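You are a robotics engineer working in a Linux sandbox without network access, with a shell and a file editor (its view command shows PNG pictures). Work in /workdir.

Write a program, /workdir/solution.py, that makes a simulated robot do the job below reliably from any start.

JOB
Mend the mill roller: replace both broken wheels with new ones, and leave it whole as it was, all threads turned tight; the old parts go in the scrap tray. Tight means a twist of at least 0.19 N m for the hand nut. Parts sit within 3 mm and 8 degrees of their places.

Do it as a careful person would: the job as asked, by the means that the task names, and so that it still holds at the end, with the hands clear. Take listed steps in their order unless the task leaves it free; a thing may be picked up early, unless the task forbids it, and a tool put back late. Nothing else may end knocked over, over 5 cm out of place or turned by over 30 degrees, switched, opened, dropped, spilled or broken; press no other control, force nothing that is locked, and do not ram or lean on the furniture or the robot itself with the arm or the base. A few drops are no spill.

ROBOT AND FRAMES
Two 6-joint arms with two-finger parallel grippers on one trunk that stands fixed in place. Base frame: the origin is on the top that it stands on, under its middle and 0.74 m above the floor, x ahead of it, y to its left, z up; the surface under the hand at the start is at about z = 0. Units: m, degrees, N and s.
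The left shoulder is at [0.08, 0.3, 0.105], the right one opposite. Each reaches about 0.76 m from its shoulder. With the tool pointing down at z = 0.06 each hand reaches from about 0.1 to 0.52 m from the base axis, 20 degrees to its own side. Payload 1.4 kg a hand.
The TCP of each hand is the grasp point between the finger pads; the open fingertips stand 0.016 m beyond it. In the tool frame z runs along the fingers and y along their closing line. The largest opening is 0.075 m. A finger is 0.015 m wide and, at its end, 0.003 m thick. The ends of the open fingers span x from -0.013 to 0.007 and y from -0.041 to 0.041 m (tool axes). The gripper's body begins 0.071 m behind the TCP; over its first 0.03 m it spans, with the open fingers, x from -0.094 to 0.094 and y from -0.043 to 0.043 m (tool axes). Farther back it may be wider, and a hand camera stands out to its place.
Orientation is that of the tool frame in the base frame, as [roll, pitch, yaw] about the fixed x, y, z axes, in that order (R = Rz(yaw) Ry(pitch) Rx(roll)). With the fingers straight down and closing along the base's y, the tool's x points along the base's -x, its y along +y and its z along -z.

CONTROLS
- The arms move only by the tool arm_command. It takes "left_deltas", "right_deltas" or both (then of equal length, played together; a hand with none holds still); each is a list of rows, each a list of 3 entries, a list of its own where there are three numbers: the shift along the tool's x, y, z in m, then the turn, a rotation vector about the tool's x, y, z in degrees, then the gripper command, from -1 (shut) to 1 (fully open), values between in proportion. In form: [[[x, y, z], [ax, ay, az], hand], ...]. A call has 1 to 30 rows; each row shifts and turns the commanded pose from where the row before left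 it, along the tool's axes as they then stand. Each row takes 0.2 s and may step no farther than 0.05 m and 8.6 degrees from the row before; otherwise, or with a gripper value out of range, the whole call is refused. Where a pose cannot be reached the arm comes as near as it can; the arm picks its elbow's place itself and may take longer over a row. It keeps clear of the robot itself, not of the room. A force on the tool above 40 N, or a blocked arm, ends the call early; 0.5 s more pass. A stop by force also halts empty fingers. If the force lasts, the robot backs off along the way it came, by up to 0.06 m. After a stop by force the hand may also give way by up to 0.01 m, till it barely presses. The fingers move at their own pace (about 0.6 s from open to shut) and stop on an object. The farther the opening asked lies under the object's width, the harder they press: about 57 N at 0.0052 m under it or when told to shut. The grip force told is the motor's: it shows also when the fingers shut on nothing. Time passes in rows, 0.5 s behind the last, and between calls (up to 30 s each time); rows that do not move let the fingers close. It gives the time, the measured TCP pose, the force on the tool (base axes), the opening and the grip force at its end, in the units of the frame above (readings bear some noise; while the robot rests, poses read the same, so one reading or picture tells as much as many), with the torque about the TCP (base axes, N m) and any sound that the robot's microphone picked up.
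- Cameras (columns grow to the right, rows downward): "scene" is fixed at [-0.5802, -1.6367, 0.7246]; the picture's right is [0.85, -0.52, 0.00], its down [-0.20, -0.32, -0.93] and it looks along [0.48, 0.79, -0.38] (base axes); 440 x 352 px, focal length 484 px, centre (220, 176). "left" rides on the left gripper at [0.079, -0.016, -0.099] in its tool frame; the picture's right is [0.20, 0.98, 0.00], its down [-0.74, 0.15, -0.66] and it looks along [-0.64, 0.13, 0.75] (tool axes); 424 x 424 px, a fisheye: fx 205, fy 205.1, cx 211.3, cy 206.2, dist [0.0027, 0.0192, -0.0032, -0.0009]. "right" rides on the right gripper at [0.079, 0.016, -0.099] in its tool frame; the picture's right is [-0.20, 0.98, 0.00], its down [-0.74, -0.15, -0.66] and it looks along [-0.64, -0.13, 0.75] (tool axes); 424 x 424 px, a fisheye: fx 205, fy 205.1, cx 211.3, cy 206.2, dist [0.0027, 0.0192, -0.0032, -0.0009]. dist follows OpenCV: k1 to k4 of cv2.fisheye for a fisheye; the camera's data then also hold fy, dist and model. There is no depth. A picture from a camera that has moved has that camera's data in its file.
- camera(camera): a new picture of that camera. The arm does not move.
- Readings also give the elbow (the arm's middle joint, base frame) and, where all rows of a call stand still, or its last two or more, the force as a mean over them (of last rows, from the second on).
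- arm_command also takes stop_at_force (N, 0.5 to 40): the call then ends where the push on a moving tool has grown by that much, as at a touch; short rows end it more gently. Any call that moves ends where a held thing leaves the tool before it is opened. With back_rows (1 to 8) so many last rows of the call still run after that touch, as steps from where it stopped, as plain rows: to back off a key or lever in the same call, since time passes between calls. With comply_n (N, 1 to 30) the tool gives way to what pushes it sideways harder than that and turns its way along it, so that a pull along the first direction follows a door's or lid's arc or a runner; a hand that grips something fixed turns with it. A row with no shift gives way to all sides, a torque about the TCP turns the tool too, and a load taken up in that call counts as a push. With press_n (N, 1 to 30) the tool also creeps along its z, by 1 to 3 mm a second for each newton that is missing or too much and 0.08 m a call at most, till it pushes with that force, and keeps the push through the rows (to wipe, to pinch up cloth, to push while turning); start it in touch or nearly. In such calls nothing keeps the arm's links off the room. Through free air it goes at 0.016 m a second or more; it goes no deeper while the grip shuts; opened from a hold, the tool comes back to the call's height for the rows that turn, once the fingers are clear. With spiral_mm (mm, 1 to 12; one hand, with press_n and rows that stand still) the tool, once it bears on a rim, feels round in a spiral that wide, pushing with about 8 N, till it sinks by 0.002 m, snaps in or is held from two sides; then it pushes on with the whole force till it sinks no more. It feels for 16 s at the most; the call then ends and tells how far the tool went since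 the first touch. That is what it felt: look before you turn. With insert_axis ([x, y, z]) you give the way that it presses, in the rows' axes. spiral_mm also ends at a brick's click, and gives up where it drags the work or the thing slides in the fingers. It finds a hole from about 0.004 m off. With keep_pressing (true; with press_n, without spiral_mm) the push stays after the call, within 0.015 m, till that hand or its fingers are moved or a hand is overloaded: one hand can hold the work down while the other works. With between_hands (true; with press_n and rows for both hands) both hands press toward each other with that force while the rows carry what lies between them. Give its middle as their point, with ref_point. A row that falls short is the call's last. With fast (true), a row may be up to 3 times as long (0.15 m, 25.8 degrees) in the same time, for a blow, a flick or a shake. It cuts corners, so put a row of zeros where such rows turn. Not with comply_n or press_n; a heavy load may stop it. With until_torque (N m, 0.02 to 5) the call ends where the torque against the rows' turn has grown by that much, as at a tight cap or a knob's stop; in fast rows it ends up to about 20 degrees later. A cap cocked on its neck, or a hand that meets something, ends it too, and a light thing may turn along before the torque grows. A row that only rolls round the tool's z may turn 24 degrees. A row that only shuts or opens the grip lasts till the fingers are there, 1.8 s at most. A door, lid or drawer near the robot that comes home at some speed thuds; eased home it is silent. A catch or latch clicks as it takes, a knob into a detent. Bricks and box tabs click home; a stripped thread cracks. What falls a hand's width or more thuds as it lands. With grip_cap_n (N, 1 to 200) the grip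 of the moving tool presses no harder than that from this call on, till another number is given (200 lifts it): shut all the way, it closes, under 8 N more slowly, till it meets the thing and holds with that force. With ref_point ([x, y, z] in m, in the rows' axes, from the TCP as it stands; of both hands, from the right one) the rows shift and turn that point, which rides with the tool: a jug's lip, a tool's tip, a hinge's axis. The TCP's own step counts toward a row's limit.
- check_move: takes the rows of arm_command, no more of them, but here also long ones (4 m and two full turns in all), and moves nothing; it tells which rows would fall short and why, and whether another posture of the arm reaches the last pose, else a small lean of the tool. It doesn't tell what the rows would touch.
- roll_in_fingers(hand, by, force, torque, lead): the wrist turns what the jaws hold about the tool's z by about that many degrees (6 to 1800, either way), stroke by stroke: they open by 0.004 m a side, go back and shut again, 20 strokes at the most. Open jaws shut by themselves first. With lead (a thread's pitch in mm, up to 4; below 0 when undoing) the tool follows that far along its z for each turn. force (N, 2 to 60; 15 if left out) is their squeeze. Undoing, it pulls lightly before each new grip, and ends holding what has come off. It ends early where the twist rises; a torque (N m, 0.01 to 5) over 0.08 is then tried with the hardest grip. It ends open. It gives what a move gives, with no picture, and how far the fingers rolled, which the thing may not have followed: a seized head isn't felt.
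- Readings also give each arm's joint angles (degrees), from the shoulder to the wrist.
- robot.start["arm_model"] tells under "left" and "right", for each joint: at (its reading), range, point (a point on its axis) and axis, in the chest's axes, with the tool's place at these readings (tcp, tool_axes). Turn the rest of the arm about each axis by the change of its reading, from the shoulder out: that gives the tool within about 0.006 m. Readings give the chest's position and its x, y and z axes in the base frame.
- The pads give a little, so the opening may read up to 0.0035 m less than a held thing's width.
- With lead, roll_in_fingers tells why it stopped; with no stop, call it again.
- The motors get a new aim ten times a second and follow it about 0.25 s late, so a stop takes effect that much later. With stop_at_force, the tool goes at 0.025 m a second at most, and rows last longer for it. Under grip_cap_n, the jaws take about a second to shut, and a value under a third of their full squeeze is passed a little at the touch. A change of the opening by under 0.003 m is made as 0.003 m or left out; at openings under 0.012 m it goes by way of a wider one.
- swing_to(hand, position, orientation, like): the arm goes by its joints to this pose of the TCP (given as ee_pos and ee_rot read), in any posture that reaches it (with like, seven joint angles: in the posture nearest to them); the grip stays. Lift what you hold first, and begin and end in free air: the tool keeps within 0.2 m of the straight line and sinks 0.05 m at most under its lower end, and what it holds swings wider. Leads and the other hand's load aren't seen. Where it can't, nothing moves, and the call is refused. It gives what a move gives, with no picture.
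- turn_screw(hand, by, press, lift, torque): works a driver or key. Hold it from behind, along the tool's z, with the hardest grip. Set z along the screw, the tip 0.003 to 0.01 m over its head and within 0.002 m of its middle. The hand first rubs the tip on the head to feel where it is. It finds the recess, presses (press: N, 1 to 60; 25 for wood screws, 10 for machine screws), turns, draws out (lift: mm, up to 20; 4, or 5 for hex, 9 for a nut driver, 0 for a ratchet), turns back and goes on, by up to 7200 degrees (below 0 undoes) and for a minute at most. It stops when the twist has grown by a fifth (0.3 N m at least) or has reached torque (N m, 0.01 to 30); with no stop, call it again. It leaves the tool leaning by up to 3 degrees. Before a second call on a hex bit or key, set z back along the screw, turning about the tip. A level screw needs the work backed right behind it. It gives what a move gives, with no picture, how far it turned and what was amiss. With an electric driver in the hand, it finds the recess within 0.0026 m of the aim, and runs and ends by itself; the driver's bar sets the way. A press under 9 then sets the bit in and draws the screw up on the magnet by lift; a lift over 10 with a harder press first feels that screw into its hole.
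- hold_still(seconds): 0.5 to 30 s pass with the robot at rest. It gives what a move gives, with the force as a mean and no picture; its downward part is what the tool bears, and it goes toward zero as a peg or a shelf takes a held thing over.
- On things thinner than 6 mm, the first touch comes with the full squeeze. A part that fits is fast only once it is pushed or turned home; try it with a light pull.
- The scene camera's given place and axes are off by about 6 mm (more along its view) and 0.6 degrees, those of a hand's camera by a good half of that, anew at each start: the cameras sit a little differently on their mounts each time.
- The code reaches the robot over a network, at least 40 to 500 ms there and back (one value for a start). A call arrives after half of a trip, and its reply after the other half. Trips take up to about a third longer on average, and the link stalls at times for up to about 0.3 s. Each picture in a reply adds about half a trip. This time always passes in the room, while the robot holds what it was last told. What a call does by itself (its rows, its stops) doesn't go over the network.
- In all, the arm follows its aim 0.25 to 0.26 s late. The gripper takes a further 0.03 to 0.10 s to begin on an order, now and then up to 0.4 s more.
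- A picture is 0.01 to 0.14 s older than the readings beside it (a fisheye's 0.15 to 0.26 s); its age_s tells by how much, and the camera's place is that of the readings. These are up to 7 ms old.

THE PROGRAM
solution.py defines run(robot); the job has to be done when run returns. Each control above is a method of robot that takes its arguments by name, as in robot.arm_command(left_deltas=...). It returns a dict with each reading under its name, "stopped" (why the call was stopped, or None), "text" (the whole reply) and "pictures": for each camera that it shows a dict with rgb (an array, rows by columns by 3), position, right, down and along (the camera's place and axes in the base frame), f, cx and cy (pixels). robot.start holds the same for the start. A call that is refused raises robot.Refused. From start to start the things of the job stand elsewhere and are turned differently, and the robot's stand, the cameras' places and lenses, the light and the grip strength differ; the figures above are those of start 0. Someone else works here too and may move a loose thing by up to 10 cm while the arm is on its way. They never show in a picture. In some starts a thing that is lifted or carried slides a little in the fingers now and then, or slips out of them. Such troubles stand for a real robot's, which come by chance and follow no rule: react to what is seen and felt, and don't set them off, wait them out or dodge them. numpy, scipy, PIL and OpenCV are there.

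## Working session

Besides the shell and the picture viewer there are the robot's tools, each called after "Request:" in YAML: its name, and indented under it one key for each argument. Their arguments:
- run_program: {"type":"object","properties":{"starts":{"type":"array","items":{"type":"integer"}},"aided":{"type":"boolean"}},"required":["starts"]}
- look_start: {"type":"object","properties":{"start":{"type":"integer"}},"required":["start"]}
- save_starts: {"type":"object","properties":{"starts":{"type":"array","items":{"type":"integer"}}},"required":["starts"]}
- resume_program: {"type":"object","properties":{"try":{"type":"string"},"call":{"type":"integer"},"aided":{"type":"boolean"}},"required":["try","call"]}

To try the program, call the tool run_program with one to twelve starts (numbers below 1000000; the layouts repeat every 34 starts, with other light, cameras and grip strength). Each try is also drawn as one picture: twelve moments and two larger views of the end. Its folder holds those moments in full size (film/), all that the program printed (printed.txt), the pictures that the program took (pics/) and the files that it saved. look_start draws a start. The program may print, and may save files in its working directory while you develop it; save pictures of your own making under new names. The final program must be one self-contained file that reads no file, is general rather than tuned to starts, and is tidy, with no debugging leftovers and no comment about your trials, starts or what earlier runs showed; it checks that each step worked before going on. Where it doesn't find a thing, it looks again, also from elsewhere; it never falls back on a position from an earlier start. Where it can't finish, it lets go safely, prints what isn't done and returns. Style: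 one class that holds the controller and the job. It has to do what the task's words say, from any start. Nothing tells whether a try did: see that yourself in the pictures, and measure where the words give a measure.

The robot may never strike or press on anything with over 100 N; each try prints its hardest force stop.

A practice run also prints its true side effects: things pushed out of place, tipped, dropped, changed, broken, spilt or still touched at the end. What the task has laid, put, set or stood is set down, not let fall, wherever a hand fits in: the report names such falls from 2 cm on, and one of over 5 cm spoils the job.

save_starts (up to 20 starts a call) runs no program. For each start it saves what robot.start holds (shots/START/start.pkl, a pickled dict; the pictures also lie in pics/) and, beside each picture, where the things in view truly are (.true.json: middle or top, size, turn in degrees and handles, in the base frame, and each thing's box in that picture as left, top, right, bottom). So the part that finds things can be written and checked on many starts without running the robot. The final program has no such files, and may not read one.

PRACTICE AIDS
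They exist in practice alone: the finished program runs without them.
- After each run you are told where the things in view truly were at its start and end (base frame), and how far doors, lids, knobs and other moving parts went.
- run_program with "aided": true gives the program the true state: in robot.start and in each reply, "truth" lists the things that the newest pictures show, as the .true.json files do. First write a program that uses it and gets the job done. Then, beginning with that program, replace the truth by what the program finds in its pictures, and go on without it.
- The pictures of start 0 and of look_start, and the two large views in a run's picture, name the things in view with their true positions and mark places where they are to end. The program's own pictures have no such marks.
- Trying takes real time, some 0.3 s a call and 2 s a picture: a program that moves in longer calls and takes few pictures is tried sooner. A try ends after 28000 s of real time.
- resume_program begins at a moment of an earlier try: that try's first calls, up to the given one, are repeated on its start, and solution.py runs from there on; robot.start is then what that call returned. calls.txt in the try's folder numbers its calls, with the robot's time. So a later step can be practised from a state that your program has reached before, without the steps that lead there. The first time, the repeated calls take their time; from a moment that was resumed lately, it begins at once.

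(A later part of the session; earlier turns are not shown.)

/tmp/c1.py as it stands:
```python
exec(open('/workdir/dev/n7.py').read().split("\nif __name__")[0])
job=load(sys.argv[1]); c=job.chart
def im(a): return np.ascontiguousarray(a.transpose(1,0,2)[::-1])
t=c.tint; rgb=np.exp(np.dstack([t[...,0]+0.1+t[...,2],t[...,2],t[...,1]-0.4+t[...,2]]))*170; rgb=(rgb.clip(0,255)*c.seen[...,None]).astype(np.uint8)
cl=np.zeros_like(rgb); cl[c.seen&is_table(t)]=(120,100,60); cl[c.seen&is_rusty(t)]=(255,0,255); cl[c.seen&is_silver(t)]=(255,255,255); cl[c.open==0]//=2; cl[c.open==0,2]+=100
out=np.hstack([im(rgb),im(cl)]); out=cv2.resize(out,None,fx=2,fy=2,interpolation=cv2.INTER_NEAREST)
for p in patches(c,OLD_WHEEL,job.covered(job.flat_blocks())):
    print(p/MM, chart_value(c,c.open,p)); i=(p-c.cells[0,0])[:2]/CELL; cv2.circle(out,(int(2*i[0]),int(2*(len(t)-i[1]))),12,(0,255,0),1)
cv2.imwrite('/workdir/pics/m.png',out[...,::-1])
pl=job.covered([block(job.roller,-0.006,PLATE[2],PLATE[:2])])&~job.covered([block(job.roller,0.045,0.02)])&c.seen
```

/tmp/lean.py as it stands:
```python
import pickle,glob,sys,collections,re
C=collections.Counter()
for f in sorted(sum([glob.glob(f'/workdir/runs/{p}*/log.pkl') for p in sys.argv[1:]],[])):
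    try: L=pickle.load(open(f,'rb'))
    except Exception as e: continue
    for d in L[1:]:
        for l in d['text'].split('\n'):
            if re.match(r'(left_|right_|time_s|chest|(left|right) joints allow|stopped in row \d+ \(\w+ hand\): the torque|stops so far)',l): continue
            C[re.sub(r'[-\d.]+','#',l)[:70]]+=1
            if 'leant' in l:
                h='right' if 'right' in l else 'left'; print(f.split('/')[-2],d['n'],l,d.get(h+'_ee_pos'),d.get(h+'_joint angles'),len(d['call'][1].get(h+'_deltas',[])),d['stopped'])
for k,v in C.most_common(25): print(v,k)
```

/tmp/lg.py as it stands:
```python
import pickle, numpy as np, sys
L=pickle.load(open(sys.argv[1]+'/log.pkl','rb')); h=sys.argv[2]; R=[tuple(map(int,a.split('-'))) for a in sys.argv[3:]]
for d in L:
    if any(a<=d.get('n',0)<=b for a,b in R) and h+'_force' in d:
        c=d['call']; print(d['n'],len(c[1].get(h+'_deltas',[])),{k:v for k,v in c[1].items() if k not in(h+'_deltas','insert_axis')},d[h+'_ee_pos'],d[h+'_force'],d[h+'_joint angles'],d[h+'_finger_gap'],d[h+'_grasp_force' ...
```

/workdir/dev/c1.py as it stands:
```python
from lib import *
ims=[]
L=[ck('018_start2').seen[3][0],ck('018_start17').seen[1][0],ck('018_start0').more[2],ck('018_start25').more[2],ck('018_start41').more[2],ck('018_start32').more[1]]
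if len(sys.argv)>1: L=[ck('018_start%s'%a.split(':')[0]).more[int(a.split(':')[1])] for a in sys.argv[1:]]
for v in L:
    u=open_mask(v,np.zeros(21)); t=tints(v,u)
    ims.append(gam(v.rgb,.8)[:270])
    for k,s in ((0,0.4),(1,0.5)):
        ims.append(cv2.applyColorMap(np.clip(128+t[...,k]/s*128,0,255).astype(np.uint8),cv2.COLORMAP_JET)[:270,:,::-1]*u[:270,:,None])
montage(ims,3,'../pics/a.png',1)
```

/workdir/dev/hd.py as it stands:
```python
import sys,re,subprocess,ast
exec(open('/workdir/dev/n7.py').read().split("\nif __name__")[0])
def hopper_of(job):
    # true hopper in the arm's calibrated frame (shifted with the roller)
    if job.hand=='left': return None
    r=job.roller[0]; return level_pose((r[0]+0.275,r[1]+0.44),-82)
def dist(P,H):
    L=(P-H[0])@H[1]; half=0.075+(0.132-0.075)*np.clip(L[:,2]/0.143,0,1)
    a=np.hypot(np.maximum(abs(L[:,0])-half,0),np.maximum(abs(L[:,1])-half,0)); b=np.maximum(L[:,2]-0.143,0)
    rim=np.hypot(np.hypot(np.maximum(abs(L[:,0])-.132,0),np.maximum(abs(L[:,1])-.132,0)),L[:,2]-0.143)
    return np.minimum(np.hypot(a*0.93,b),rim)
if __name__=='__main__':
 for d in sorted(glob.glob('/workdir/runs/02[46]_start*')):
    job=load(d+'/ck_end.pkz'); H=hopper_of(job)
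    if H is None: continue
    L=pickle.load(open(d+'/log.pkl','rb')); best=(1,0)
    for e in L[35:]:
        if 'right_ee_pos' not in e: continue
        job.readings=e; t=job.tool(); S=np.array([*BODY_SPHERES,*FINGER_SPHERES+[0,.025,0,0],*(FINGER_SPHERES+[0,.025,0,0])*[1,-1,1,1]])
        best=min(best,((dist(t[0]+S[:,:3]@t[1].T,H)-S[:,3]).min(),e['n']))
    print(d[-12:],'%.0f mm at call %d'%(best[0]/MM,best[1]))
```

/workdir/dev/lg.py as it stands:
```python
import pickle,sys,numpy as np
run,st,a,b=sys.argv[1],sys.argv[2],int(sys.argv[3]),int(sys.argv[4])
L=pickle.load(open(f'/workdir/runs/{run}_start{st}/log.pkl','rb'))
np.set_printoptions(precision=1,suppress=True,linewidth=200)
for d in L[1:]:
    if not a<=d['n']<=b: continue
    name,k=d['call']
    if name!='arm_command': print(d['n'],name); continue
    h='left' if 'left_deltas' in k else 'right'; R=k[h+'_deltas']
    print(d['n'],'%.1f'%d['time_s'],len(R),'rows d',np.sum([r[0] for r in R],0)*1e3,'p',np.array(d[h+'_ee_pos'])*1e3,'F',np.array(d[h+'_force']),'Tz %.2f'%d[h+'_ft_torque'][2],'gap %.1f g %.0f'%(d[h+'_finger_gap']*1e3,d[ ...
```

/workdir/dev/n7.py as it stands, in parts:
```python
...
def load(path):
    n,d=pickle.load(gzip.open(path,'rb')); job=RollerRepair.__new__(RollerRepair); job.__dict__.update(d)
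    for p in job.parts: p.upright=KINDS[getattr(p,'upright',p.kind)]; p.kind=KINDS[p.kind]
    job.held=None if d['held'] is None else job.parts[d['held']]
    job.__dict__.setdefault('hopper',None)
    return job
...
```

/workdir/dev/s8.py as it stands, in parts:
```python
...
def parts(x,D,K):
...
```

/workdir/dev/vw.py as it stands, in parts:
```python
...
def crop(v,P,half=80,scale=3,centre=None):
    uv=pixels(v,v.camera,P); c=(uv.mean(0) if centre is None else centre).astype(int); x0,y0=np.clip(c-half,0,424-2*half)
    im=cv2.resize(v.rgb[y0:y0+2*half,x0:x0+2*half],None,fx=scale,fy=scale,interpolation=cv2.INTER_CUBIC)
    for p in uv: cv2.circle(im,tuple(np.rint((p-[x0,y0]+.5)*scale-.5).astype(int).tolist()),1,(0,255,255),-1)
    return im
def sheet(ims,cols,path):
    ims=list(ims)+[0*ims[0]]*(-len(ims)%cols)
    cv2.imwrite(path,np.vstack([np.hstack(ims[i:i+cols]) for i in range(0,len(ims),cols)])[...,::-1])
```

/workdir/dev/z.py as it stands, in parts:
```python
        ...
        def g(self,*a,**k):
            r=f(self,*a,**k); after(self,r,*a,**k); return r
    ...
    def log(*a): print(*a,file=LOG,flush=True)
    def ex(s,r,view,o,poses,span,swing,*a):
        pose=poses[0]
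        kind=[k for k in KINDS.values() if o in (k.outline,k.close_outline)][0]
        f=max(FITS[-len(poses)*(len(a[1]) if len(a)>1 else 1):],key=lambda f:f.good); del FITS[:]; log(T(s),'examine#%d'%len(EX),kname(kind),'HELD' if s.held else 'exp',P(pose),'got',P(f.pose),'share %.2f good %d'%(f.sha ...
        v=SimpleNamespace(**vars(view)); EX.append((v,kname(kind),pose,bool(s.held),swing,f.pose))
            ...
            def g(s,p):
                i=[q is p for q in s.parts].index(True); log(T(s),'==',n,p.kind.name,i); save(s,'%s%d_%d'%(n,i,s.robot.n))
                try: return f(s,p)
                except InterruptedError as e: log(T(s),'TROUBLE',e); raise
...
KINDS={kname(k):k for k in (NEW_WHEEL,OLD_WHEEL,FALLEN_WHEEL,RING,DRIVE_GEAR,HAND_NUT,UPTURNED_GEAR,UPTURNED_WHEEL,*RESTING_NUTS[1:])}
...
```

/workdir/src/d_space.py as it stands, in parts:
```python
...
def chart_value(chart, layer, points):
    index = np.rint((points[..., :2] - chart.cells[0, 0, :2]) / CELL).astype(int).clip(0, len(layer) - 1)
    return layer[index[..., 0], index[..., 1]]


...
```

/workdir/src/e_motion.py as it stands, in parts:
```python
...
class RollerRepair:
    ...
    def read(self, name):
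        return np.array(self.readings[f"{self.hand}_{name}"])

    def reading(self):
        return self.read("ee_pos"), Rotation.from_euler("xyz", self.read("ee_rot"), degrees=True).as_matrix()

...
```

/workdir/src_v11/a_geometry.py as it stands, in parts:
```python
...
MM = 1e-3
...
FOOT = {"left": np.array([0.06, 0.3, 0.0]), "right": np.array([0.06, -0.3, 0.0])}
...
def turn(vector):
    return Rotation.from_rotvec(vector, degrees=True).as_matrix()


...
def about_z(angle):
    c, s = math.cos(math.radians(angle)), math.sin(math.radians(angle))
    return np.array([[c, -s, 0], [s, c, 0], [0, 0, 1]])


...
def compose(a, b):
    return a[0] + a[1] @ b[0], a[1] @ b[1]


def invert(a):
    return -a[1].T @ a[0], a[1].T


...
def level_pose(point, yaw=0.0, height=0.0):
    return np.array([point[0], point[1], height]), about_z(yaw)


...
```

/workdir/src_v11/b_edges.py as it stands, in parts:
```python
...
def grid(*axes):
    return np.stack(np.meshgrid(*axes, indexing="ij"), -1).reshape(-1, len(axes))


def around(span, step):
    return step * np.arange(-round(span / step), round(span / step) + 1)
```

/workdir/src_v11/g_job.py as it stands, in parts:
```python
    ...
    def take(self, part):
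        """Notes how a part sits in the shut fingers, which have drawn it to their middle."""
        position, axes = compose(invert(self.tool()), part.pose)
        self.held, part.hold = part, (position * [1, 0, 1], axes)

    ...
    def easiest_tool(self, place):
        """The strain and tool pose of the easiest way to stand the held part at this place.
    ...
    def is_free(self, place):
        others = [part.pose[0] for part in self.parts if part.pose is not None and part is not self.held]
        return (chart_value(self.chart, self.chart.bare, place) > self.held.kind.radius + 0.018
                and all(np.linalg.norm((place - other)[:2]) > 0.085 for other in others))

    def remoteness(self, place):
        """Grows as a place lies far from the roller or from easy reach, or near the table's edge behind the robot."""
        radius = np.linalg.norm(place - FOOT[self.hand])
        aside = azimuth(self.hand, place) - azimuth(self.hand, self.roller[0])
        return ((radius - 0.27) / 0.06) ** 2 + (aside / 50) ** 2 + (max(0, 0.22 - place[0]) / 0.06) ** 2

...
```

Request:
run_program:
  starts: [874,875,876,877,878,879,880,881,882,883,891,894]

```text
start 874: the program ran to its end; ended at 1233 s after 578 calls; force stops 0; side effects: none; picture: runs/058_start874/film.png
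truly, at the start (base frame, m): crusher wheel middle [0.225, -0.15, 0.034], turned -90.0 degrees; crusher wheel middle [0.225, -0.15, 0.061], turned -90.0 degrees; crusher wheel middle [0.075, -0.166, 0.009], turned -52.0 degrees; spacer middle [0.225, -0.15, 0.101], turned -90.0 degrees; crusher wheel middle [0.242, 0.063, 0.009], turned -17.0 degrees; drive gear middle [0.225, -0.15, 0.141], turned -90.0 degrees; hand nut middle [0.223, -0.15, 0.163], turned -90.0 degrees; broken wheel middle [0.225, -0.15, 0.088], turned -90.0 degrees; broken wheel middle [0.225, -0.15, 0.115], turned -90.0 degrees; scrap top [0.19, -0.45, 0.004], turned -90.0 degrees; leaflet middle [0.421, -0.439, 0.133], turned -100.0 degrees; apple mill hopper middle [0.5, 0.29, 0.072], turned -82.0 degrees; scrap tray middle [0.19, -0.45, 0.015], turned -90.0 degrees
truly, at the end (base frame, m): crusher wheel middle [0.225, -0.15, 0.034], turned -90.0 degrees; crusher wheel middle [0.225, -0.15, 0.061], turned -90.0 degrees; crusher wheel middle [0.225, -0.15, 0.088], turned -180.0 degrees; crusher wheel middle [0.225, -0.15, 0.115], turned 0.0 degrees; drive gear middle [0.225, -0.15, 0.141], turned -89.0 degrees; hand nut middle [0.223, -0.149, 0.163], turned -107.0 degrees; broken wheel middle [0.193, -0.485, 0.013], turned 128.0 degrees; broken wheel middle [0.19, -0.413, 0.013], turned 142.0 degrees; scrap top [0.19, -0.45, 0.004], turned -90.0 degrees; scrap tray middle [0.19, -0.45, 0.015], turned -90.0 degrees; leaflet middle [0.421, -0.439, 0.133], turned -100.0 degrees; apple mill hopper middle [0.5, 0.29, 0.072], turned -82.0 degrees
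The roller is mended.

start 875: the program ran to its end; ended at 1098 s after 563 calls; force stops 0; side effects: none; picture: runs/058_start875/film.png
truly, at the start (base frame, m): crusher wheel middle [0.225, -0.2, 0.034], turned -90.0 degrees; crusher wheel middle [0.225, -0.2, 0.061], turned -90.0 degrees; crusher wheel middle [0.186, -0.027, 0.009], turned -81.0 degrees; crusher wheel middle [0.266, 0.192, 0.009], turned -172.0 degrees; drive gear middle [0.225, -0.2, 0.141], turned -90.0 degrees; hand nut middle [0.223, -0.2, 0.163], turned -90.0 degrees; broken wheel middle [0.225, -0.2, 0.088], turned -90.0 degrees; broken wheel middle [0.225, -0.2, 0.115], turned -90.0 degrees; scrap top [0.19, -0.5, 0.004], turned -90.0 degrees; apple mill hopper middle [0.5, 0.24, 0.072], turned -82.0 degrees; leaflet middle [0.409, -0.495, 0.133], turned -93.0 degrees; scrap tray middle [0.19, -0.5, 0.015], turned -90.0 degrees
truly, at the end (base frame, m): crusher wheel middle [0.225, -0.2, 0.034], turned -90.0 degrees; crusher wheel middle [0.225, -0.2, 0.061], turned -90.0 degrees; crusher wheel middle [0.225, -0.2, 0.115], turned -90.0 degrees; crusher wheel middle [0.225, -0.2, 0.088], turned 180.0 degrees; drive gear middle [0.225, -0.2, 0.141], turned -89.0 degrees; hand nut middle [0.224, -0.201, 0.163], turned -36.0 degrees; broken wheel middle [0.195, -0.465, 0.013], turned 146.0 degrees; broken wheel middle [0.194, -0.534, 0.013], turned 151.0 degrees; scrap top [0.19, -0.5, 0.004], turned -90.0 degrees; leaflet middle [0.409, -0.495, 0.133], turned -93.0 degrees; scrap tray middle [0.19, -0.5, 0.015], turned -90.0 degrees; apple mill hopper middle [0.5, 0.24, 0.072], turned -82.0 degrees
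Trying again: the new wheel is not where it was
The roller is mended.

start 876: the program ran to its end; ended at 1036 s after 602 calls; force stops 0; side effects: none; picture: runs/058_start876/film.png
truly, at the start (base frame, m): crusher wheel middle [0.225, -0.2, 0.034], turned -90.0 degrees; crusher wheel middle [0.225, -0.2, 0.061], turned -90.0 degrees; crusher wheel middle [0.152, 0.166, 0.009], turned 4.0 degrees; crusher wheel middle [0.111, -0.145, 0.009], turned 100.0 degrees; drive gear middle [0.225, -0.2, 0.141], turned -90.0 degrees; hand nut middle [0.223, -0.2, 0.163], turned -90.0 degrees; broken wheel middle [0.225, -0.2, 0.088], turned -90.0 degrees; broken wheel middle [0.225, -0.2, 0.115], turned -90.0 degrees; leaflet middle [0.49, -0.318, 0.133], turned -92.0 degrees; apple mill hopper middle [0.5, 0.24, 0.072], turned -82.0 degrees; scrap tray middle [0.19, -0.5, 0.015], turned -90.0 degrees
truly, at the end (base frame, m): crusher wheel middle [0.225, -0.2, 0.034], turned -90.0 degrees; crusher wheel middle [0.225, -0.2, 0.061], turned -90.0 degrees; crusher wheel middle [0.225, -0.2, 0.088], turned -93.0 degrees; crusher wheel middle [0.225, -0.2, 0.115], turned 0.0 degrees; drive gear middle [0.225, -0.2, 0.141], turned -89.0 degrees; hand nut middle [0.224, -0.201, 0.163], turned -55.0 degrees; broken wheel middle [0.189, -0.465, 0.013], turned 157.0 degrees; broken wheel middle [0.186, -0.536, 0.013], turned 159.0 degrees; leaflet middle [0.49, -0.318, 0.133], turned -92.0 degrees; scrap tray middle [0.19, -0.5, 0.015], turned -90.0 degrees
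The roller is mended.

start 877: the program ran to its end; ended at 1394 s after 766 calls; force stops 1, the hardest at 40 N; side effects: none; picture: runs/058_start877/film.png
truly, at the start (base frame, m): crusher wheel middle [0.225, -0.15, 0.034], turned -90.0 degrees; spacer middle [0.225, -0.15, 0.048], turned -90.0 degrees; crusher wheel middle [0.225, -0.15, 0.061], turned -90.0 degrees; spacer middle [0.225, -0.15, 0.075], turned -90.0 degrees; crusher wheel middle [0.013, -0.12, 0.009], turned 15.0 degrees; spacer middle [0.225, -0.15, 0.101], turned -90.0 degrees; crusher wheel middle [0.347, 0.052, 0.009], turned -173.0 degrees; spacer middle [0.225, -0.15, 0.128], turned -90.0 degrees; drive gear middle [0.225, -0.15, 0.141], turned -90.0 degrees; hand nut middle [0.223, -0.15, 0.163], turned -90.0 degrees; broken wheel middle [0.225, -0.15, 0.088], turned -90.0 degrees; broken wheel middle [0.225, -0.15, 0.115], turned -90.0 degrees; apple mill hopper middle [0.5, 0.29, 0.072], turned -82.0 degrees; leaflet middle [0.506, -0.4, 0.133], turned -85.0 degrees; scrap tray middle [0.19, -0.45, 0.015], turned -90.0 degrees
truly, at the end (base frame, m): crusher wheel middle [0.225, -0.15, 0.034], turned -90.0 degrees; spacer middle [0.225, -0.15, 0.048], turned -90.0 degrees; crusher wheel middle [0.225, -0.15, 0.061], turned -90.0 degrees; spacer middle [0.225, -0.15, 0.075], turned -90.0 degrees; crusher wheel middle [0.225, -0.15, 0.088], turned -91.0 degrees; spacer middle [0.225, -0.15, 0.101], turned -89.0 degrees; crusher wheel middle [0.225, -0.15, 0.115], turned 180.0 degrees; spacer middle [0.225, -0.15, 0.128], turned -90.0 degrees; drive gear middle [0.225, -0.15, 0.141], turned -92.0 degrees; hand nut middle [0.597, -0.04, 0.017],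 turned 16.0 degrees; broken wheel middle [0.196, -0.414, 0.013], turned 156.0 degrees; scrap top [0.19, -0.45, 0.004], turned -90.0 degrees; scrap tray middle [0.19, -0.45, 0.015], turned -90.0 degrees; apple mill hopper middle [0.5, 0.29, 0.072], turned -82.0 degrees; leaflet middle [0.506, -0.4, 0.133], turned -85.0 degrees
Trying again: the hand nut slipped out of the fingers
Trying again: the hand nut slipped out of the fingers
Trying again: the hand nut is not where it was
Trying again: the hand nut is not where it was
Trying again: the hand nut is not where it was
Trying again: the hand nut is not where it was
Trying again: the hand nut is not where it was
Trying again: the hand nut is not where it was
Trying again: the hand nut is not where it was
Trying again: the hand nut is not where it was
Trying again: the hand nut is not where it was
Trying again: the hand nut is not where it was
Trying again: the hand nut is not where it was
Not done: put on the hand nut.

start 878: the program ran to its end; ended at 1301 s after 684 calls; force stops 0; side effects: none; picture: runs/058_start878/film.png
truly, at the start (base frame, m): crusher wheel middle [0.225, -0.2, 0.034], turned -90.0 degrees; spacer middle [0.225, -0.2, 0.048], turned -90.0 degrees; crusher wheel middle [0.225, -0.2, 0.061], turned -90.0 degrees; spacer middle [0.225, -0.2, 0.075], turned -90.0 degrees; crusher wheel middle [0.176, 0.016, 0.009], turned -91.0 degrees; spacer middle [0.225, -0.2, 0.101], turned -90.0 degrees; crusher wheel middle [0.276, 0.044, 0.009], turned 100.0 degrees; spacer middle [0.225, -0.2, 0.128], turned -90.0 degrees; drive gear middle [0.225, -0.2, 0.141], turned -90.0 degrees; hand nut middle [0.223, -0.2, 0.163], turned -90.0 degrees; broken wheel middle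 [0.225, -0.2, 0.088], turned -90.0 degrees; broken wheel middle [0.225, -0.2, 0.115], turned -90.0 degrees; scrap top [0.19, -0.5, 0.004], turned -90.0 degrees; leaflet middle [0.429, -0.362, 0.133], turned -81.0 degrees; apple mill hopper middle [0.5, 0.24, 0.072], turned -82.0 degrees; scrap tray middle [0.19, -0.5, 0.015], turned -90.0 degrees
truly, at the end (base frame, m): crusher wheel middle [0.225, -0.2, 0.034], turned -90.0 degrees; spacer middle [0.225, -0.2, 0.048], turned -90.0 degrees; crusher wheel middle [0.225, -0.2, 0.061], turned -90.0 degrees; spacer middle [0.225, -0.2, 0.075], turned -90.0 degrees; crusher wheel middle [0.225, -0.2, 0.088], turned -180.0 degrees; spacer middle [0.225, -0.2, 0.101], turned -90.0 degrees; crusher wheel middle [0.225, -0.2, 0.115], turned 90.0 degrees; spacer middle [0.225, -0.2, 0.128], turned -88.0 degrees; drive gear middle [0.225, -0.2, 0.141], turned -89.0 degrees; hand nut middle [0.225, -0.202, 0.163], turned -14.0 degrees; broken wheel middle [0.196, -0.536, 0.013], turned -156.0 degrees; leaflet middle [0.429, -0.362, 0.133], turned -81.0 degrees; scrap tray middle [0.19, -0.5, 0.015], turned -90.0 degrees; apple mill hopper middle [0.5, 0.24, 0.072], turned -82.0 degrees
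The roller is mended.

start 879: the program ran to its end; ended at 440 s after 262 calls; force stops 0; side effects: am knob on the floor; picture: runs/058_start879/film.png
truly, at the start (base frame, m): crusher wheel middle [0.225, -0.2, 0.034], turned -90.0 degrees; crusher wheel middle [0.225, -0.2, 0.061], turned -90.0 degrees; crusher wheel middle [0.407, -0.015, 0.009], turned -122.0 degrees; drive gear middle [0.225, -0.2, 0.141], turned -90.0 degrees; hand nut middle [0.223, -0.2, 0.163], turned -90.0 degrees; broken wheel middle [0.225, -0.2, 0.088], turned -90.0 degrees; broken wheel middle [0.225, -0.2, 0.115], turned -90.0 degrees; scrap top [0.19, -0.5, 0.004], turned -90.0 degrees; leaflet middle [0.419, -0.384, 0.133], turned -105.0 degrees; apple mill hopper middle [0.5, 0.24, 0.072], turned -82.0 degrees; scrap tray middle [0.19, -0.5, 0.015], turned -90.0 degrees
truly, at the end (base frame, m): crusher wheel middle [0.225, -0.2, 0.034], turned -90.0 degrees; crusher wheel middle [0.225, -0.2, 0.061], turned -90.0 degrees; crusher wheel middle [0.146, 0.021, 0.009], turned -130.0 degrees; crusher wheel middle [0.407, -0.015, 0.009], turned -122.0 degrees; drive gear middle [0.225, -0.2, 0.141], turned -90.0 degrees; broken wheel middle [0.225, -0.2, 0.088], turned -90.0 degrees; broken wheel middle [0.225, -0.2, 0.115], turned -90.0 degrees; leaflet middle [0.419, -0.384, 0.133], turned -105.0 degrees; scrap tray middle [0.19, -0.5, 0.015], turned -90.0 degrees; apple mill hopper middle [0.5, 0.24, 0.072], turned -82.0 degrees
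Trying again: the hand nut slipped out of the fingers
Giving up: a hand nut was not found
Not done: take off the hand nut, take off the gear, take off the spacer, take off the broken wheel, take off the spacer, take off the broken wheel, put on the new wheel, put on the spacer, put on the new wheel, put on the spacer, put on the gear, put on the hand nut.

start 880: the program ran to its end; ended at 955 s after 495 calls; force stops 0; side effects: none; picture: runs/058_start880/film.png
truly, at the start (base frame, m): crusher wheel middle [0.225, -0.15, 0.034], turned -90.0 degrees; crusher wheel middle [0.225, -0.15, 0.061], turned -90.0 degrees; crusher wheel middle [0.369, -0.048, 0.009], turned 70.0 degrees; broken wheel middle [0.225, -0.15, 0.088], turned -90.0 degrees; scrap top [0.19, -0.45, 0.004], turned -90.0 degrees; apple mill hopper middle [0.5, 0.29, 0.072], turned -82.0 degrees; leaflet middle [0.428, -0.529, 0.133], turned -83.0 degrees; scrap tray middle [0.19, -0.45, 0.015], turned -90.0 degrees
truly, at the end (base frame, m): crusher wheel middle [0.225, -0.15, 0.034], turned -90.0 degrees; crusher wheel middle [0.225, -0.15, 0.061], turned -90.0 degrees; crusher wheel middle [0.225, -0.15, 0.088], turned 90.0 degrees; crusher wheel middle [0.225, -0.15, 0.115], turned -90.0 degrees; drive gear middle [0.225, -0.15, 0.141], turned -89.0 degrees; hand nut middle [0.224, -0.151, 0.163], turned -45.0 degrees; apple mill hopper middle [0.5, 0.29, 0.072], turned -82.0 degrees; scrap tray middle [0.19, -0.45, 0.015], turned -90.0 degrees
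Trying again: the new wheel is not where it was
The roller is mended.

start 881: the program ran to its end; ended at 1026 s after 577 calls; force stops 0; side effects: none; picture: runs/058_start881/film.png
truly, at the start (base frame, m): crusher wheel middle [0.225, -0.2, 0.034], turned -90.0 degrees; crusher wheel middle [0.225, -0.2, 0.061], turned -90.0 degrees; crusher wheel middle [0.23, -0.049, 0.009], turned 36.0 degrees; crusher wheel middle [0.425, -0.025, 0.009], turned 129.0 degrees; drive gear middle [0.225, -0.2, 0.141], turned -90.0 degrees; hand nut middle [0.223, -0.2, 0.163], turned -90.0 degrees; broken wheel middle [0.225, -0.2, 0.088], turned -90.0 degrees; broken wheel middle [0.225, -0.2, 0.115], turned -90.0 degrees; scrap top [0.19, -0.5, 0.004], turned -90.0 degrees; apple mill hopper middle [0.5, 0.24, 0.072], turned -82.0 degrees; leaflet middle [0.426, -0.543, 0.133], turned -95.0 degrees; scrap tray middle [0.19, -0.5, 0.015], turned -90.0 degrees
truly, at the end (base frame, m): crusher wheel middle [0.225, -0.2, 0.034], turned -90.0 degrees; crusher wheel middle [0.225, -0.2, 0.061], turned -90.0 degrees; crusher wheel middle [0.225, -0.2, 0.115], turned 0.0 degrees; crusher wheel middle [0.225, -0.2, 0.088], turned 90.0 degrees; drive gear middle [0.225, -0.2, 0.141], turned -89.0 degrees; hand nut middle [0.224, -0.202, 0.163], turned -25.0 degrees; broken wheel middle [0.198, -0.534, 0.013], turned 162.0 degrees; broken wheel middle [0.193, -0.465, 0.013], turned 157.0 degrees; scrap top [0.19, -0.5, 0.004], turned -90.0 degrees; scrap tray middle [0.19, -0.5, 0.015], turned -90.0 degrees; apple mill hopper middle [0.5, 0.24, 0.072], turned -82.0 degrees; leaflet middle [0.426, -0.543, 0.133], turned -95.0 degrees
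Trying again: the spacer is not where it was
The roller is mended.

start 882: the program ran to its end; ended at 1156 s after 560 calls; force stops 0; side effects: none; picture: runs/058_start882/film.png
truly, at the start (base frame, m): crusher wheel middle [0.225, -0.2, 0.034], turned -90.0 degrees; spacer middle [0.225, -0.2, 0.048], turned -90.0 degrees; crusher wheel middle [0.225, -0.2, 0.061], turned -90.0 degrees; spacer middle [0.225, -0.2, 0.075], turned -90.0 degrees; crusher wheel middle [0.147, 0.189, 0.009], turned -65.0 degrees; spacer middle [0.225, -0.2, 0.101], turned -90.0 degrees; crusher wheel middle [0.02, -0.107, 0.009], turned 125.0 degrees; spacer middle [0.225, -0.2, 0.128], turned -90.0 degrees; drive gear middle [0.225, -0.2, 0.141], turned -90.0 degrees; hand nut middle [0.223, -0.2, 0.163], turned -90.0 degrees; broken wheel middle [0.225, -0.2, 0.088], turned -90.0 degrees; broken wheel middle [0.225, -0.2, 0.115], turned -90.0 degrees; scrap top [0.19, -0.5, 0.004], turned -90.0 degrees; leaflet middle [0.478, -0.354, 0.133], turned -103.0 degrees; apple mill hopper middle [0.5, 0.24, 0.072], turned -82.0 degrees; scrap tray middle [0.19, -0.5, 0.015], turned -90.0 degrees
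truly, at the end (base frame, m): crusher wheel middle [0.225, -0.2, 0.034], turned -90.0 degrees; spacer middle [0.225, -0.2, 0.048], turned -90.0 degrees; crusher wheel middle [0.225, -0.2, 0.061], turned -90.0 degrees; spacer middle [0.225, -0.2, 0.075], turned -90.0 degrees; crusher wheel middle [0.225, -0.2, 0.088], turned 180.0 degrees; spacer middle [0.225, -0.2, 0.101], turned -90.0 degrees; crusher wheel middle [0.225, -0.2, 0.115], turned -1.0 degrees; spacer middle [0.225, -0.2, 0.128], turned -90.0 degrees; drive gear middle [0.225, -0.2, 0.141], turned -89.0 degrees; hand nut middle [0.224, -0.202, 0.163], turned -28.0 degrees; broken wheel middle [0.193, -0.465, 0.013], turned 158.0 degrees; broken wheel middle [0.192, -0.537, 0.013], turned 164.0 degrees; scrap top [0.19, -0.5, 0.004], turned -90.0 degrees; leaflet middle [0.478, -0.354, 0.133], turned -103.0 degrees; scrap tray middle [0.19, -0.5, 0.015], turned -90.0 degrees; apple mill hopper middle [0.5, 0.24, 0.072], turned -82.0 degrees
The roller is mended.

start 883: the program ran to its end; ended at 1089 s after 583 calls; force stops 0; side effects: none; picture: runs/058_start883/film.png
truly, at the start (base frame, m): crusher wheel middle [0.225, -0.2, 0.034], turned -90.0 degrees; crusher wheel middle [0.225, -0.2, 0.061], turned -90.0 degrees; crusher wheel middle [0.306, -0.077, 0.009], turned 44.0 degrees; crusher wheel middle [0.166, 0.012, 0.009], turned 48.0 degrees; drive gear middle [0.225, -0.2, 0.141], turned -90.0 degrees; hand nut middle [0.223, -0.2, 0.163], turned -90.0 degrees; broken wheel middle [0.225, -0.2, 0.088], turned -90.0 degrees; broken wheel middle [0.225, -0.2, 0.115], turned -90.0 degrees; scrap top [0.19, -0.5, 0.004], turned -90.0 degrees; leaflet middle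 [0.446, -0.448, 0.133], turned -89.0 degrees; apple mill hopper middle [0.5, 0.24, 0.072], turned -82.0 degrees; scrap tray middle [0.19, -0.5, 0.015], turned -90.0 degrees
truly, at the end (base frame, m): crusher wheel middle [0.225, -0.2, 0.034], turned -90.0 degrees; crusher wheel middle [0.225, -0.2, 0.061], turned -90.0 degrees; crusher wheel middle [0.225, -0.2, 0.088], turned 90.0 degrees; crusher wheel middle [0.225, -0.2, 0.115], turned 0.0 degrees; drive gear middle [0.225, -0.2, 0.141], turned -90.0 degrees; hand nut middle [0.224, -0.202, 0.163], turned -30.0 degrees; leaflet middle [0.446, -0.448, 0.133], turned -89.0 degrees; scrap tray middle [0.19, -0.5, 0.015], turned -90.0 degrees; apple mill hopper middle [0.5, 0.24, 0.072], turned -82.0 degrees
Trying again: the spacer slipped out of the fingers
The roller is mended.

start 891: the program ran to its end; ended at 1932 s after 1133 calls; force stops 0; side effects: none; picture: runs/058_start891/film.png
truly, at the start (base frame, m): crusher wheel middle [0.125, -0.2, 0.034], turned -90.0 degrees; crusher wheel middle [0.125, -0.2, 0.061], turned -90.0 degrees; crusher wheel middle [0.174, 0.209, 0.009], turned -49.0 degrees; crusher wheel middle [0.069, -0.078, 0.009], turned 1.0 degrees; drive gear middle [0.125, -0.2, 0.141], turned -90.0 degrees; broken wheel middle [0.125, -0.2, 0.088], turned -90.0 degrees; broken wheel middle [0.125, -0.2, 0.115], turned -90.0 degrees; scrap top [0.09, -0.5, 0.004], turned -90.0 degrees; apple mill hopper middle [0.398, 0.24, 0.072], turned -82.0 degrees; leaflet middle [0.336, -0.543, 0.133], turned -76.0 degrees; scrap tray middle [0.09, -0.5, 0.015], turned -90.0 degrees
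truly, at the end (base frame, m): crusher wheel middle [0.125, -0.2, 0.034], turned -90.0 degrees; crusher wheel middle [0.125, -0.2, 0.061], turned -90.0 degrees; crusher wheel middle [0.125, -0.2, 0.088], turned -90.0 degrees; crusher wheel middle [0.125, -0.2, 0.115], turned 2.0 degrees; drive gear middle [0.125, -0.2, 0.141], turned -89.0 degrees; hand nut middle [0.124, -0.199, 0.163], turned -140.0 degrees; broken wheel middle [0.093, -0.466, 0.013], turned -162.0 degrees; broken wheel middle [0.093, -0.538, 0.013], turned 159.0 degrees; scrap top [0.09, -0.5, 0.004], turned -90.0 degrees; apple mill hopper middle [0.398, 0.24, 0.072], turned -82.0 degrees
The roller is mended.

start 894: the program ran to its end; ended at 1035 s after 545 calls; force stops 0; side effects: none; picture: runs/058_start894/film.png
truly, at the start (base frame, m): crusher wheel middle [0.225, -0.15, 0.034], turned -90.0 degrees; crusher wheel middle [0.225, -0.15, 0.061], turned -90.0 degrees; crusher wheel middle [0.118, -0.034, 0.009], turned 76.0 degrees; crusher wheel middle [0.199, 0.207, 0.009], turned -132.0 degrees; drive gear middle [0.225, -0.15, 0.141], turned -90.0 degrees; hand nut middle [0.223, -0.15, 0.163], turned -90.0 degrees; broken wheel middle [0.225, -0.15, 0.088], turned -90.0 degrees; broken wheel middle [0.225, -0.15, 0.115], turned -90.0 degrees; scrap top [0.19, -0.45, 0.004], turned -90.0 degrees; leaflet middle [0.488, -0.463, 0.133], turned -94.0 degrees; apple mill hopper middle [0.5, 0.29, 0.072], turned -82.0 degrees; scrap tray middle [0.19, -0.45, 0.015], turned -90.0 degrees
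truly, at the end (base frame, m): crusher wheel middle [0.225, -0.15, 0.034], turned -90.0 degrees; crusher wheel middle [0.225, -0.15, 0.061], turned -90.0 degrees; crusher wheel middle [0.225, -0.15, 0.115], turned 0.0 degrees; crusher wheel middle [0.225, -0.15, 0.088], turned 180.0 degrees; drive gear middle [0.225, -0.15, 0.141], turned -90.0 degrees; hand nut middle [0.223, -0.151, 0.163], turned -72.0 degrees; scrap tray middle [0.19, -0.45, 0.015], turned -90.0 degrees; apple mill hopper middle [0.5, 0.29, 0.072], turned -82.0 degrees; leaflet middle [0.488, -0.463, 0.133], turned -94.0 degrees
Trying again: the new wheel is not where it was
The roller is mended.
```

```bash
cd /workdir; grep -B5 -A7 SLIP runs/058_start877/trace.txt | cut -c1-180; grep STOP runs/058_start877/trace.txt | cut -c1-200; echo; grep -B4 -A3 SLIP runs/058_start879/trace.txt | cut -c1-180; python3 /tmp/lean.py 058 | head -5
```

```text
 187  330s turn 107 (225.3 -153.0 157.8|-71.6 t0.0) T -0.09 [-0.8  0.4  2. ] 
 192  337s examine#19 hand nut exp (225.3 -153.0 157.8|-71.6 t0.0) got (225.5 -153.4 158.3|-73.8 t0.2) share 0.77 good 50 
 195  344s turn 111 (225.4 -153.1 158.5|36.7 t0.0) T 0.02 [-1.5 -2.5  0.5] 
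 196  345s nut free
 196  345s take gap 47.4 at (225.1 -153.2 163.6|36.8 t0.3) hold [ 3.63  0.   19.7 ]
 198  350s SLIP hand nut (188.8 -19.9 175.6|-6.5 t3.9)
 198  350s TROUBLE the hand nut slipped out of the fingers
 198  350s == remove hand nut 0
 201  354s on shaft hand nut None
 203  356s find hand nut (152.6 -2.5 12.0|0.0 t0.0)
 204  358s grasp hand nut roll -1 lean 15
 206  360s examine#20 hand nut exp (151.9 -4.7 0.0|-8.7 t0.0) got (151.4 -5.7 -1.4|27.3 t0.3) share 1.00 good 79 
 207  364s grasp hand nut roll -9 lean 15
--
 422  726s examine#38 hand nut exp (266.6 -6.5 -1.3|3.0 t0.0) got (266.5 -5.9 -1.1|3.4 t1.0) share 0.89 good 68 
 426  732s take gap 47.3 at (266.5 -5.9 -1.1|3.4 t0.0) hold [-4.93  0.   22.2 ]
 429  738s examine#39 hand nut HELD (219.6 -155.2 172.2|0.6 t0.6) got (216.0 -158.8 161.0|9.0 t3.6) share 0.31 good 19 REJECT
 430  740s STOP stopped in row 5 (right hand): the force on the tool passed its limit at 40 N (the readings are from after the (219.0 -161.9 191.4|-124.1 t164.7)
 430  740s ['heard: thud']
 431  742s SLIP hand nut (219.1 -154.4 171.7|0.8 t1.0)
 431  742s TROUBLE the hand nut slipped out of the fingers
 431  742s == mount hand nut 0
 434  744s on shaft hand nut None
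 450  772s survey tray (193.1 -452.6 0.0|90.0 t0.0)
 450  772s find hand nut (602.3 -44.7 12.0|0.0 t0.0)
 451  773s grasp hand nut roll -25 lean 40
 453  776s examine#40 hand nut 65 exp (596.2 -46.5 0.0|-70.4 t0.0) got (594.1 -47.1 2.5|-69.8 t0.8) share 0.30 good 33 REJECT
 430  740s STOP stopped in row 5 (right hand): the force on the tool passed its limit at 40 N (the readings are from after the (219.0 -161.9 191.4|-124.1 t164.7)

 194  321s examine#19 hand nut exp (222.7 -197.5 158.1|-159.7 t0.0) got (222.9 -198.3 158.2|-162.0 t0.4) share 0.83 good 53 
 197  327s turn 110 (222.7 -197.6 158.5|-52.1 t0.0) T -0.02 [1.9 0.7 4.9] 
 198  328s nut free
 198  328s take gap 47.3 at (221.7 -198.1 162.6|-52.0 t0.3) hold [ 5.52  0.   20.08]
 200  332s SLIP hand nut (151.1 -143.1 201.6|-83.2 t9.3)
 200  332s TROUBLE the hand nut slipped out of the fingers
 200  332s == remove hand nut 0
 203  336s on shaft hand nut None
1208 taken
4 stopped in row # (right hand): the force on the tool changed by as muc
3 stopped in row # (right hand): the held thing left the tool; the comma
3 the right tool went since the first touch: [#, #, #]
2 heard: thud
```

```bash
cd /workdir; cat > /tmp/v2.py <<'E'
exec(open('/workdir/dev/vw.py').read())
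EX=pickle.load(open('/workdir/runs/058_start877/ex.pkl','rb'))
ims=[]
for i in (19,39,40,41):
    v,k,pose,held,sw,got=EX[i]
    o=KINDS[k].outline; g=pose if i==39 else got
    P=o(compose(invert(g),v.camera)[0]).points@g[1].T+g[0]
    ims.append(crop(v,P,64,3))
sheet(ims,4,'/workdir/pics/ex.png')
E
python3 /tmp/v2.py; python3 /tmp/lg.py runs/058_start877 right 425-431 196-198| cut -c1-200;  python3 /tmp/lg.py runs/058_start879 right 198-200| cut -c1-200; grep -h HELD runs/05[3-8]*/trace.txt | grep REJECT | cut -c1-150; grep -h HELD runs/05[3-8]*/trace.txt | wc -l
```

```text
196 3 {} [0.2225, -0.1543, 0.1815] [-0.8, -1.3, -1.9] [41.2, -10.1, 0.0, 99.6, 85.8, 75.8, -63.2] 0.0474 26.4  
197 2 {} [0.2214, -0.1554, 0.1963] [1.7, 1.3, 1.8] [40.7, -14.6, 0.0, 99.8, 84.7, 75.1, -63.7] 0.0474 26.3  
198 14 {} [0.1853, -0.0216, 0.1944] [1.4, 0.8, 1.3] [64.8, 2.7, 0.0, 85.4, 74.5, 89.1, 3.2] 0.0001 0.2 stopped in row 8 (right hand): the held thing left the tool; the commanded pose is now the measur
425 2 {} [0.255, -0.01, 0.017] [0.9, 0.4, 5.8] [55.3, 17.5, 0.0, 108.6, 40.3, 93.4, 19.4] 0.0658 0.0  
426 2 {'grip_cap_n': 40} [0.2562, -0.0104, 0.0171] [-1.2, -0.4, 1.7] [55.0, 17.3, 0.0, 108.9, 39.8, 93.1, 19.4] 0.0473 36.6  
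427 7 {} [0.2556, -0.0106, 0.0739] [0.2, 0.8, -2.1] [55.0, 14.0, 0.0, 99.7, 52.6, 93.1, 19.3] 0.0471 29.3  
428 16 {} [0.2095, -0.1592, 0.1907] [-2.1, 0.9, 8.1] [41.3, -15.4, 0.0, 101.9, 79.9, 90.0, 8.9] 0.0469 30.0  
430 11 {} [0.2163, -0.16, 0.1896] [0.8, -0.9, -1.1] [40.5, -14.8, 0.0, 101.7, 79.2, 85.4, -11.1] 0.0304 0.2 stopped in row 5 (right hand): the force on the tool passed its limit at 40 N (the readings 
431 4 {} [0.2091, -0.1585, 0.1903] [1.0, 0.4, -0.2] [41.3, -15.3, 0.0, 101.9, 79.8, 89.6, 8.8] 0.0 43.3  
198 3 {} [0.2284, -0.1995, 0.1807] [-1.6, -1.0, -2.1] [30.4, -16.4, 0.0, 104.6, 85.6, 76.0, -64.5] 0.0473 26.3  
199 2 {} [0.2277, -0.1991, 0.195] [0.4, 0.2, -0.4] [30.2, -22.1, 0.0, 105.4, 83.3, 75.7, -64.5] 0.0473 26.2  
200 14 {} [0.1579, -0.1504, 0.2206] [-1.0, 1.8, 0.9] [55.7, -27.0, 0.0, 102.8, 80.7, 86.8, -7.6] 0.0003 0.1 stopped in row 6 (right hand): the held thing left the tool; the commanded pose is now the m
 429  738s examine#39 hand nut HELD (219.6 -155.2 172.2|0.6 t0.6) got (216.0 -158.8 161.0|9.0 t3.6) share 0.31 good 19 REJECT
448
```

View /workdir/pics/ex.png

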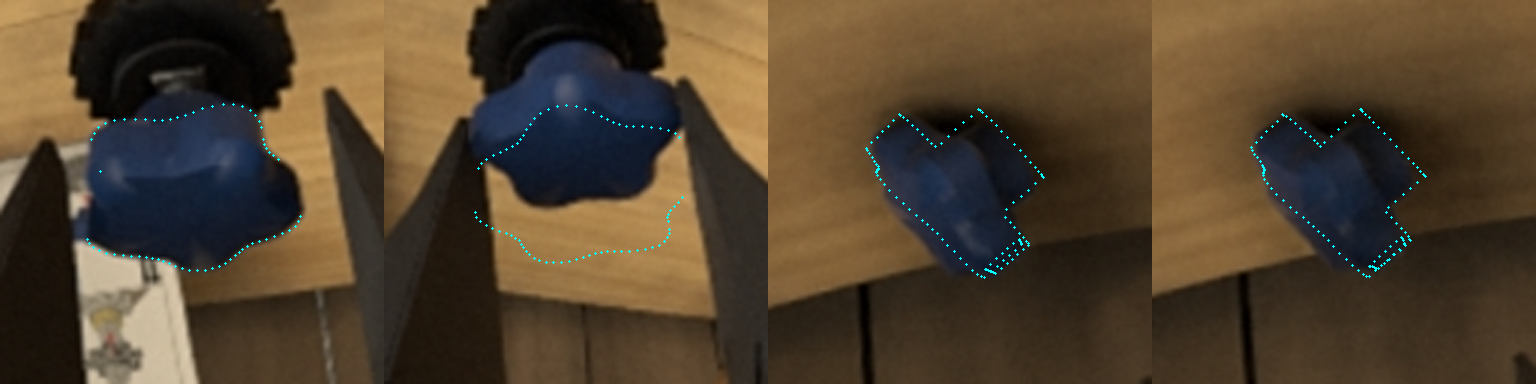

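```bash
cd /workdir; cat > /tmp/h7.py <<'E'
exec(open('/workdir/dev/n7.py').read().split("\nif __name")[0])
import glob,re
d='/workdir/runs/058_start879'
j=load(sorted(glob.glob(d+'/ck_remove0_4*.pkz'))[0]); L=pickle.load(open(d+'/log.pkl','rb')); j.readings=L[199]
p=j.parts[0]; p.pose=level_pose(j.roller[0],-52,.177); j.take(p)
fan = grid(around(130, 5), np.arange(0.18, 0.46, 0.02))
places = [FOOT[j.hand] + about_z(direction) @ [radius, 0, 0] for direction, radius in fan]
o=[]
for pl in places:
    if j.is_free(pl):
        s,t=j.easiest_tool(pl); c=max(0, 1 - chart_value(j.chart, j.chart.bare, pl) / 0.07) * 4
        o.append((j.remoteness(pl)+2*s+c,j.remoteness(pl),s,c,pl/MM))
for r in sorted(o,key=lambda r:r[0])[:8]: print(np.round(r[:4],1),r[4].round())
pose=j.reading()
for r in L[200]['call'][1]['right_deltas']:
    pose=compose(pose,(np.array(r[0]),turn(r[1]))); print((pose[0]/MM).round(),end=' ')
E
python3 /tmp/h7.py; python3 /tmp/c1.py runs/058_start879/ck_remove0_4*.pkz
```

```text
[0.6 0.5 0.  0.1] [232. -54.   0.]
[0.8 0.5 0.2 0.1] [200. -58.   0.]
[0.9 0.9 0.  0. ] [244. -38.   0.]
[1.1 0.8 0.1 0. ] [266. -55.   0.]
[1.3 0.2 0.  1. ] [221. -71.   0.]
[1.5 1.5 0.  0. ] [279. -40.   0.]
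[1.6 1.6 0.  0. ] [255. -21.   0.]
[1.6 0.4 0.2 0.9] [253. -70.   0.]
[ 214. -187.  203.] [ 200. -177.  210.] [ 185. -169.  218.] [ 169. -162.  226.] [ 154. -157.  233.] [ 161. -144.  212.] [ 168. -130.  190.] [ 176. -116.  169.] [ 183. -102.  147.] [190. -88. 126.] [198. -74. 105.] [205. -60.  83.] [205. -60.  83.] [205. -60.  83.] 
```

View /workdir/pics/m.png

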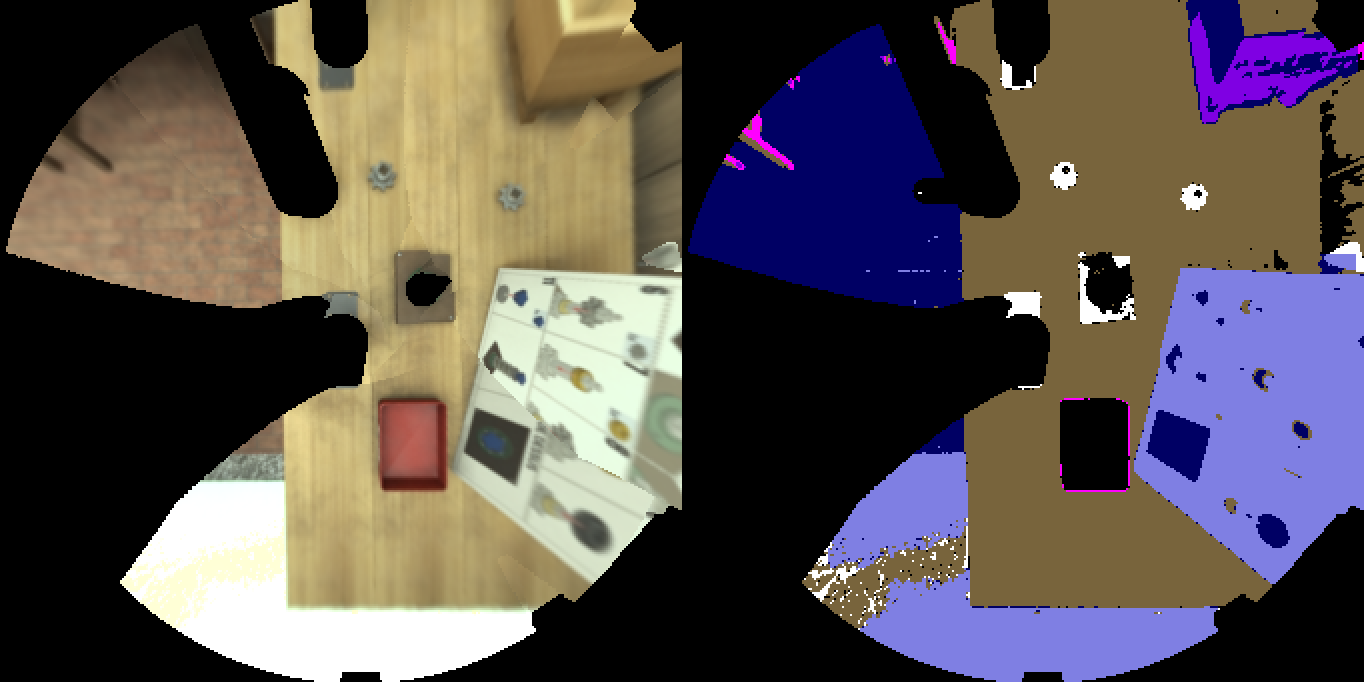

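```bash
cd /workdir; cat > /tmp/h8.py <<'E'
import glob,re,numpy as np
for f in sorted(glob.glob('/workdir/runs/0[2-5]*/trace.txt')):
    prev=''
    for l in open(f):
        if 'HELD' in l and 'take gap' in prev:
            m=re.findall(r'\(([-\d.]+) ([-\d.]+) ([-\d.]+)\|([-\d.]+) t([\d.]+)\)',l)
            if len(m)==2:
                a,b=np.array(m,float); d=b-a
                if np.linalg.norm(d[:3])>5.5 or 'REJ' in l or b[4]>6: print(f.split('/')[-2],l.split('HELD')[0].split('#')[1],d.round(1),l.split(')')[-1].strip())
        prev=l
E
python3 /tmp/h8.py; cat runs/0[2-5]*/trace.txt | grep -c HELD
```

```text
026_start109 63 new wheel  [ 2.5  1.4 -3.3  0.  -1.4] share 0.78 good 87
026_start109 70 new wheel  [ 1.2  0.7 -0.7 -1.1 -0.3] share 0.76 good 84
026_start109 73 spacer  [ 1.6  1.3  0.   0.1 -0.1] share 0.89 good 54
026_start58 28 new wheel  [ 7.   1.7 -7.3 -1.7  2.6] share 0.41 good 47 REJECT
026_start66 22 new wheel  [ 4.2  1.1 -4.2 -1.3  0.8] share 0.71 good 80
031_start347 62 new wheel  [ 1.4  1.  -2.3 -0.4 -0.8] share 0.76 good 84
031_start347 65 spacer  [-0.8 -0.9  1.8 -3.4 -0.5] share 0.83 good 49
033_start420 28 new wheel  [ 1.1  2.5 -5.4 -1.2  1.2] share 0.72 good 82
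033_start420 35 gear  [-1.3 -1.3 -5.5  1.3  3. ] share 0.88 good 76
033_start432 29 new wheel  [ 2.2 -0.3 -2.6 -3.8  6.6] share 0.45 good 51 REJECT
033_start435 24 new wheel  [ 7.8  3.2 -2.1  8.6  2.9] share 0.55 good 62
037_start500 22 new wheel  [ 1.4 -2.6 -6.5 -0.7  5. ] share 0.76 good 87
053_start683 22 new wheel  [ 0.1  0.5 -1.9  0.1  1. ] share 0.73 good 84
053_start688 49 hand nut  [ 5.8  2.7 -2.6 -3.9  1.4] share 0.54 good 37
053_start707 31 new wheel  [ 2.7  3.5 -6.4 -0.5  0.5] share 0.57 good 65
054_start687 65 new wheel  [ 2.6  1.8 -5.1 -0.1 -1.6] share 0.76 good 87
054_start687 72 spacer  [-1.2 -1.6  2.4  1.3 -1.6] share 0.88 good 53
054_start687 75 new wheel  [ 1.5  1.3 -1.7 -0.2 -0.4] share 0.67 good 78
055_start704 22 new wheel  [ 1.7 -2.6 -5.7 -5.2  3.7] share 0.83 good 96
056_start687 60 new wheel  [ 1.6  1.  -1.3 -0.2 -0.5] share 0.73 good 81
056_start687 63 spacer  [-1.2 -1.4  2.  -1.8 -1.8] share 0.90 good 56
056_start687 66 new wheel  [-0.2  0.4 -1.4 -0.1 -1. ] share 0.70 good 80
056_start710 31 gear  [-0.6 -0.2 -6.9  1.8  3.4] share 0.84 good 74
057_start850 22 new wheel  [ 2.4  2.2 -5.7  1.4  0.6] share 0.72 good 85
057_start852 26 spacer  [ 4.5 -1.4 -2.9  0.1  5.4] share 0.64 good 39
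057_start853 22 new wheel  [ 0.4  0.7 -3.2  0.4  1. ] share 0.77 good 91
058_start874 22 new wheel  [ 1.8 -2.4 -6.2 -2.7  2.8] share 0.81 good 96
058_start875 24 new wheel  [ 2.3  5.1 -2.3 -0.3  1.9] share 0.75 good 86
058_start877 39 hand nut  [ -3.6  -3.6 -11.2   8.4   3. ] share 0.31 good 19 REJECT
058_start883 31 new wheel  [ 3.5  1.9 -4.2 -0.1  0.1] share 0.66 good 73
058_start891 60 new wheel  [ 2.6  1.9 -1.4 -1.6 -1.7] share 0.78 good 83
058_start891 64 spacer  [-0.4 -0.2  1.4 -2.  -0.7] share 0.81 good 48
058_start891 67 new wheel  [ 0.4  1.3 -2.5  0.2 -0.5] share 0.78 good 89
883
```

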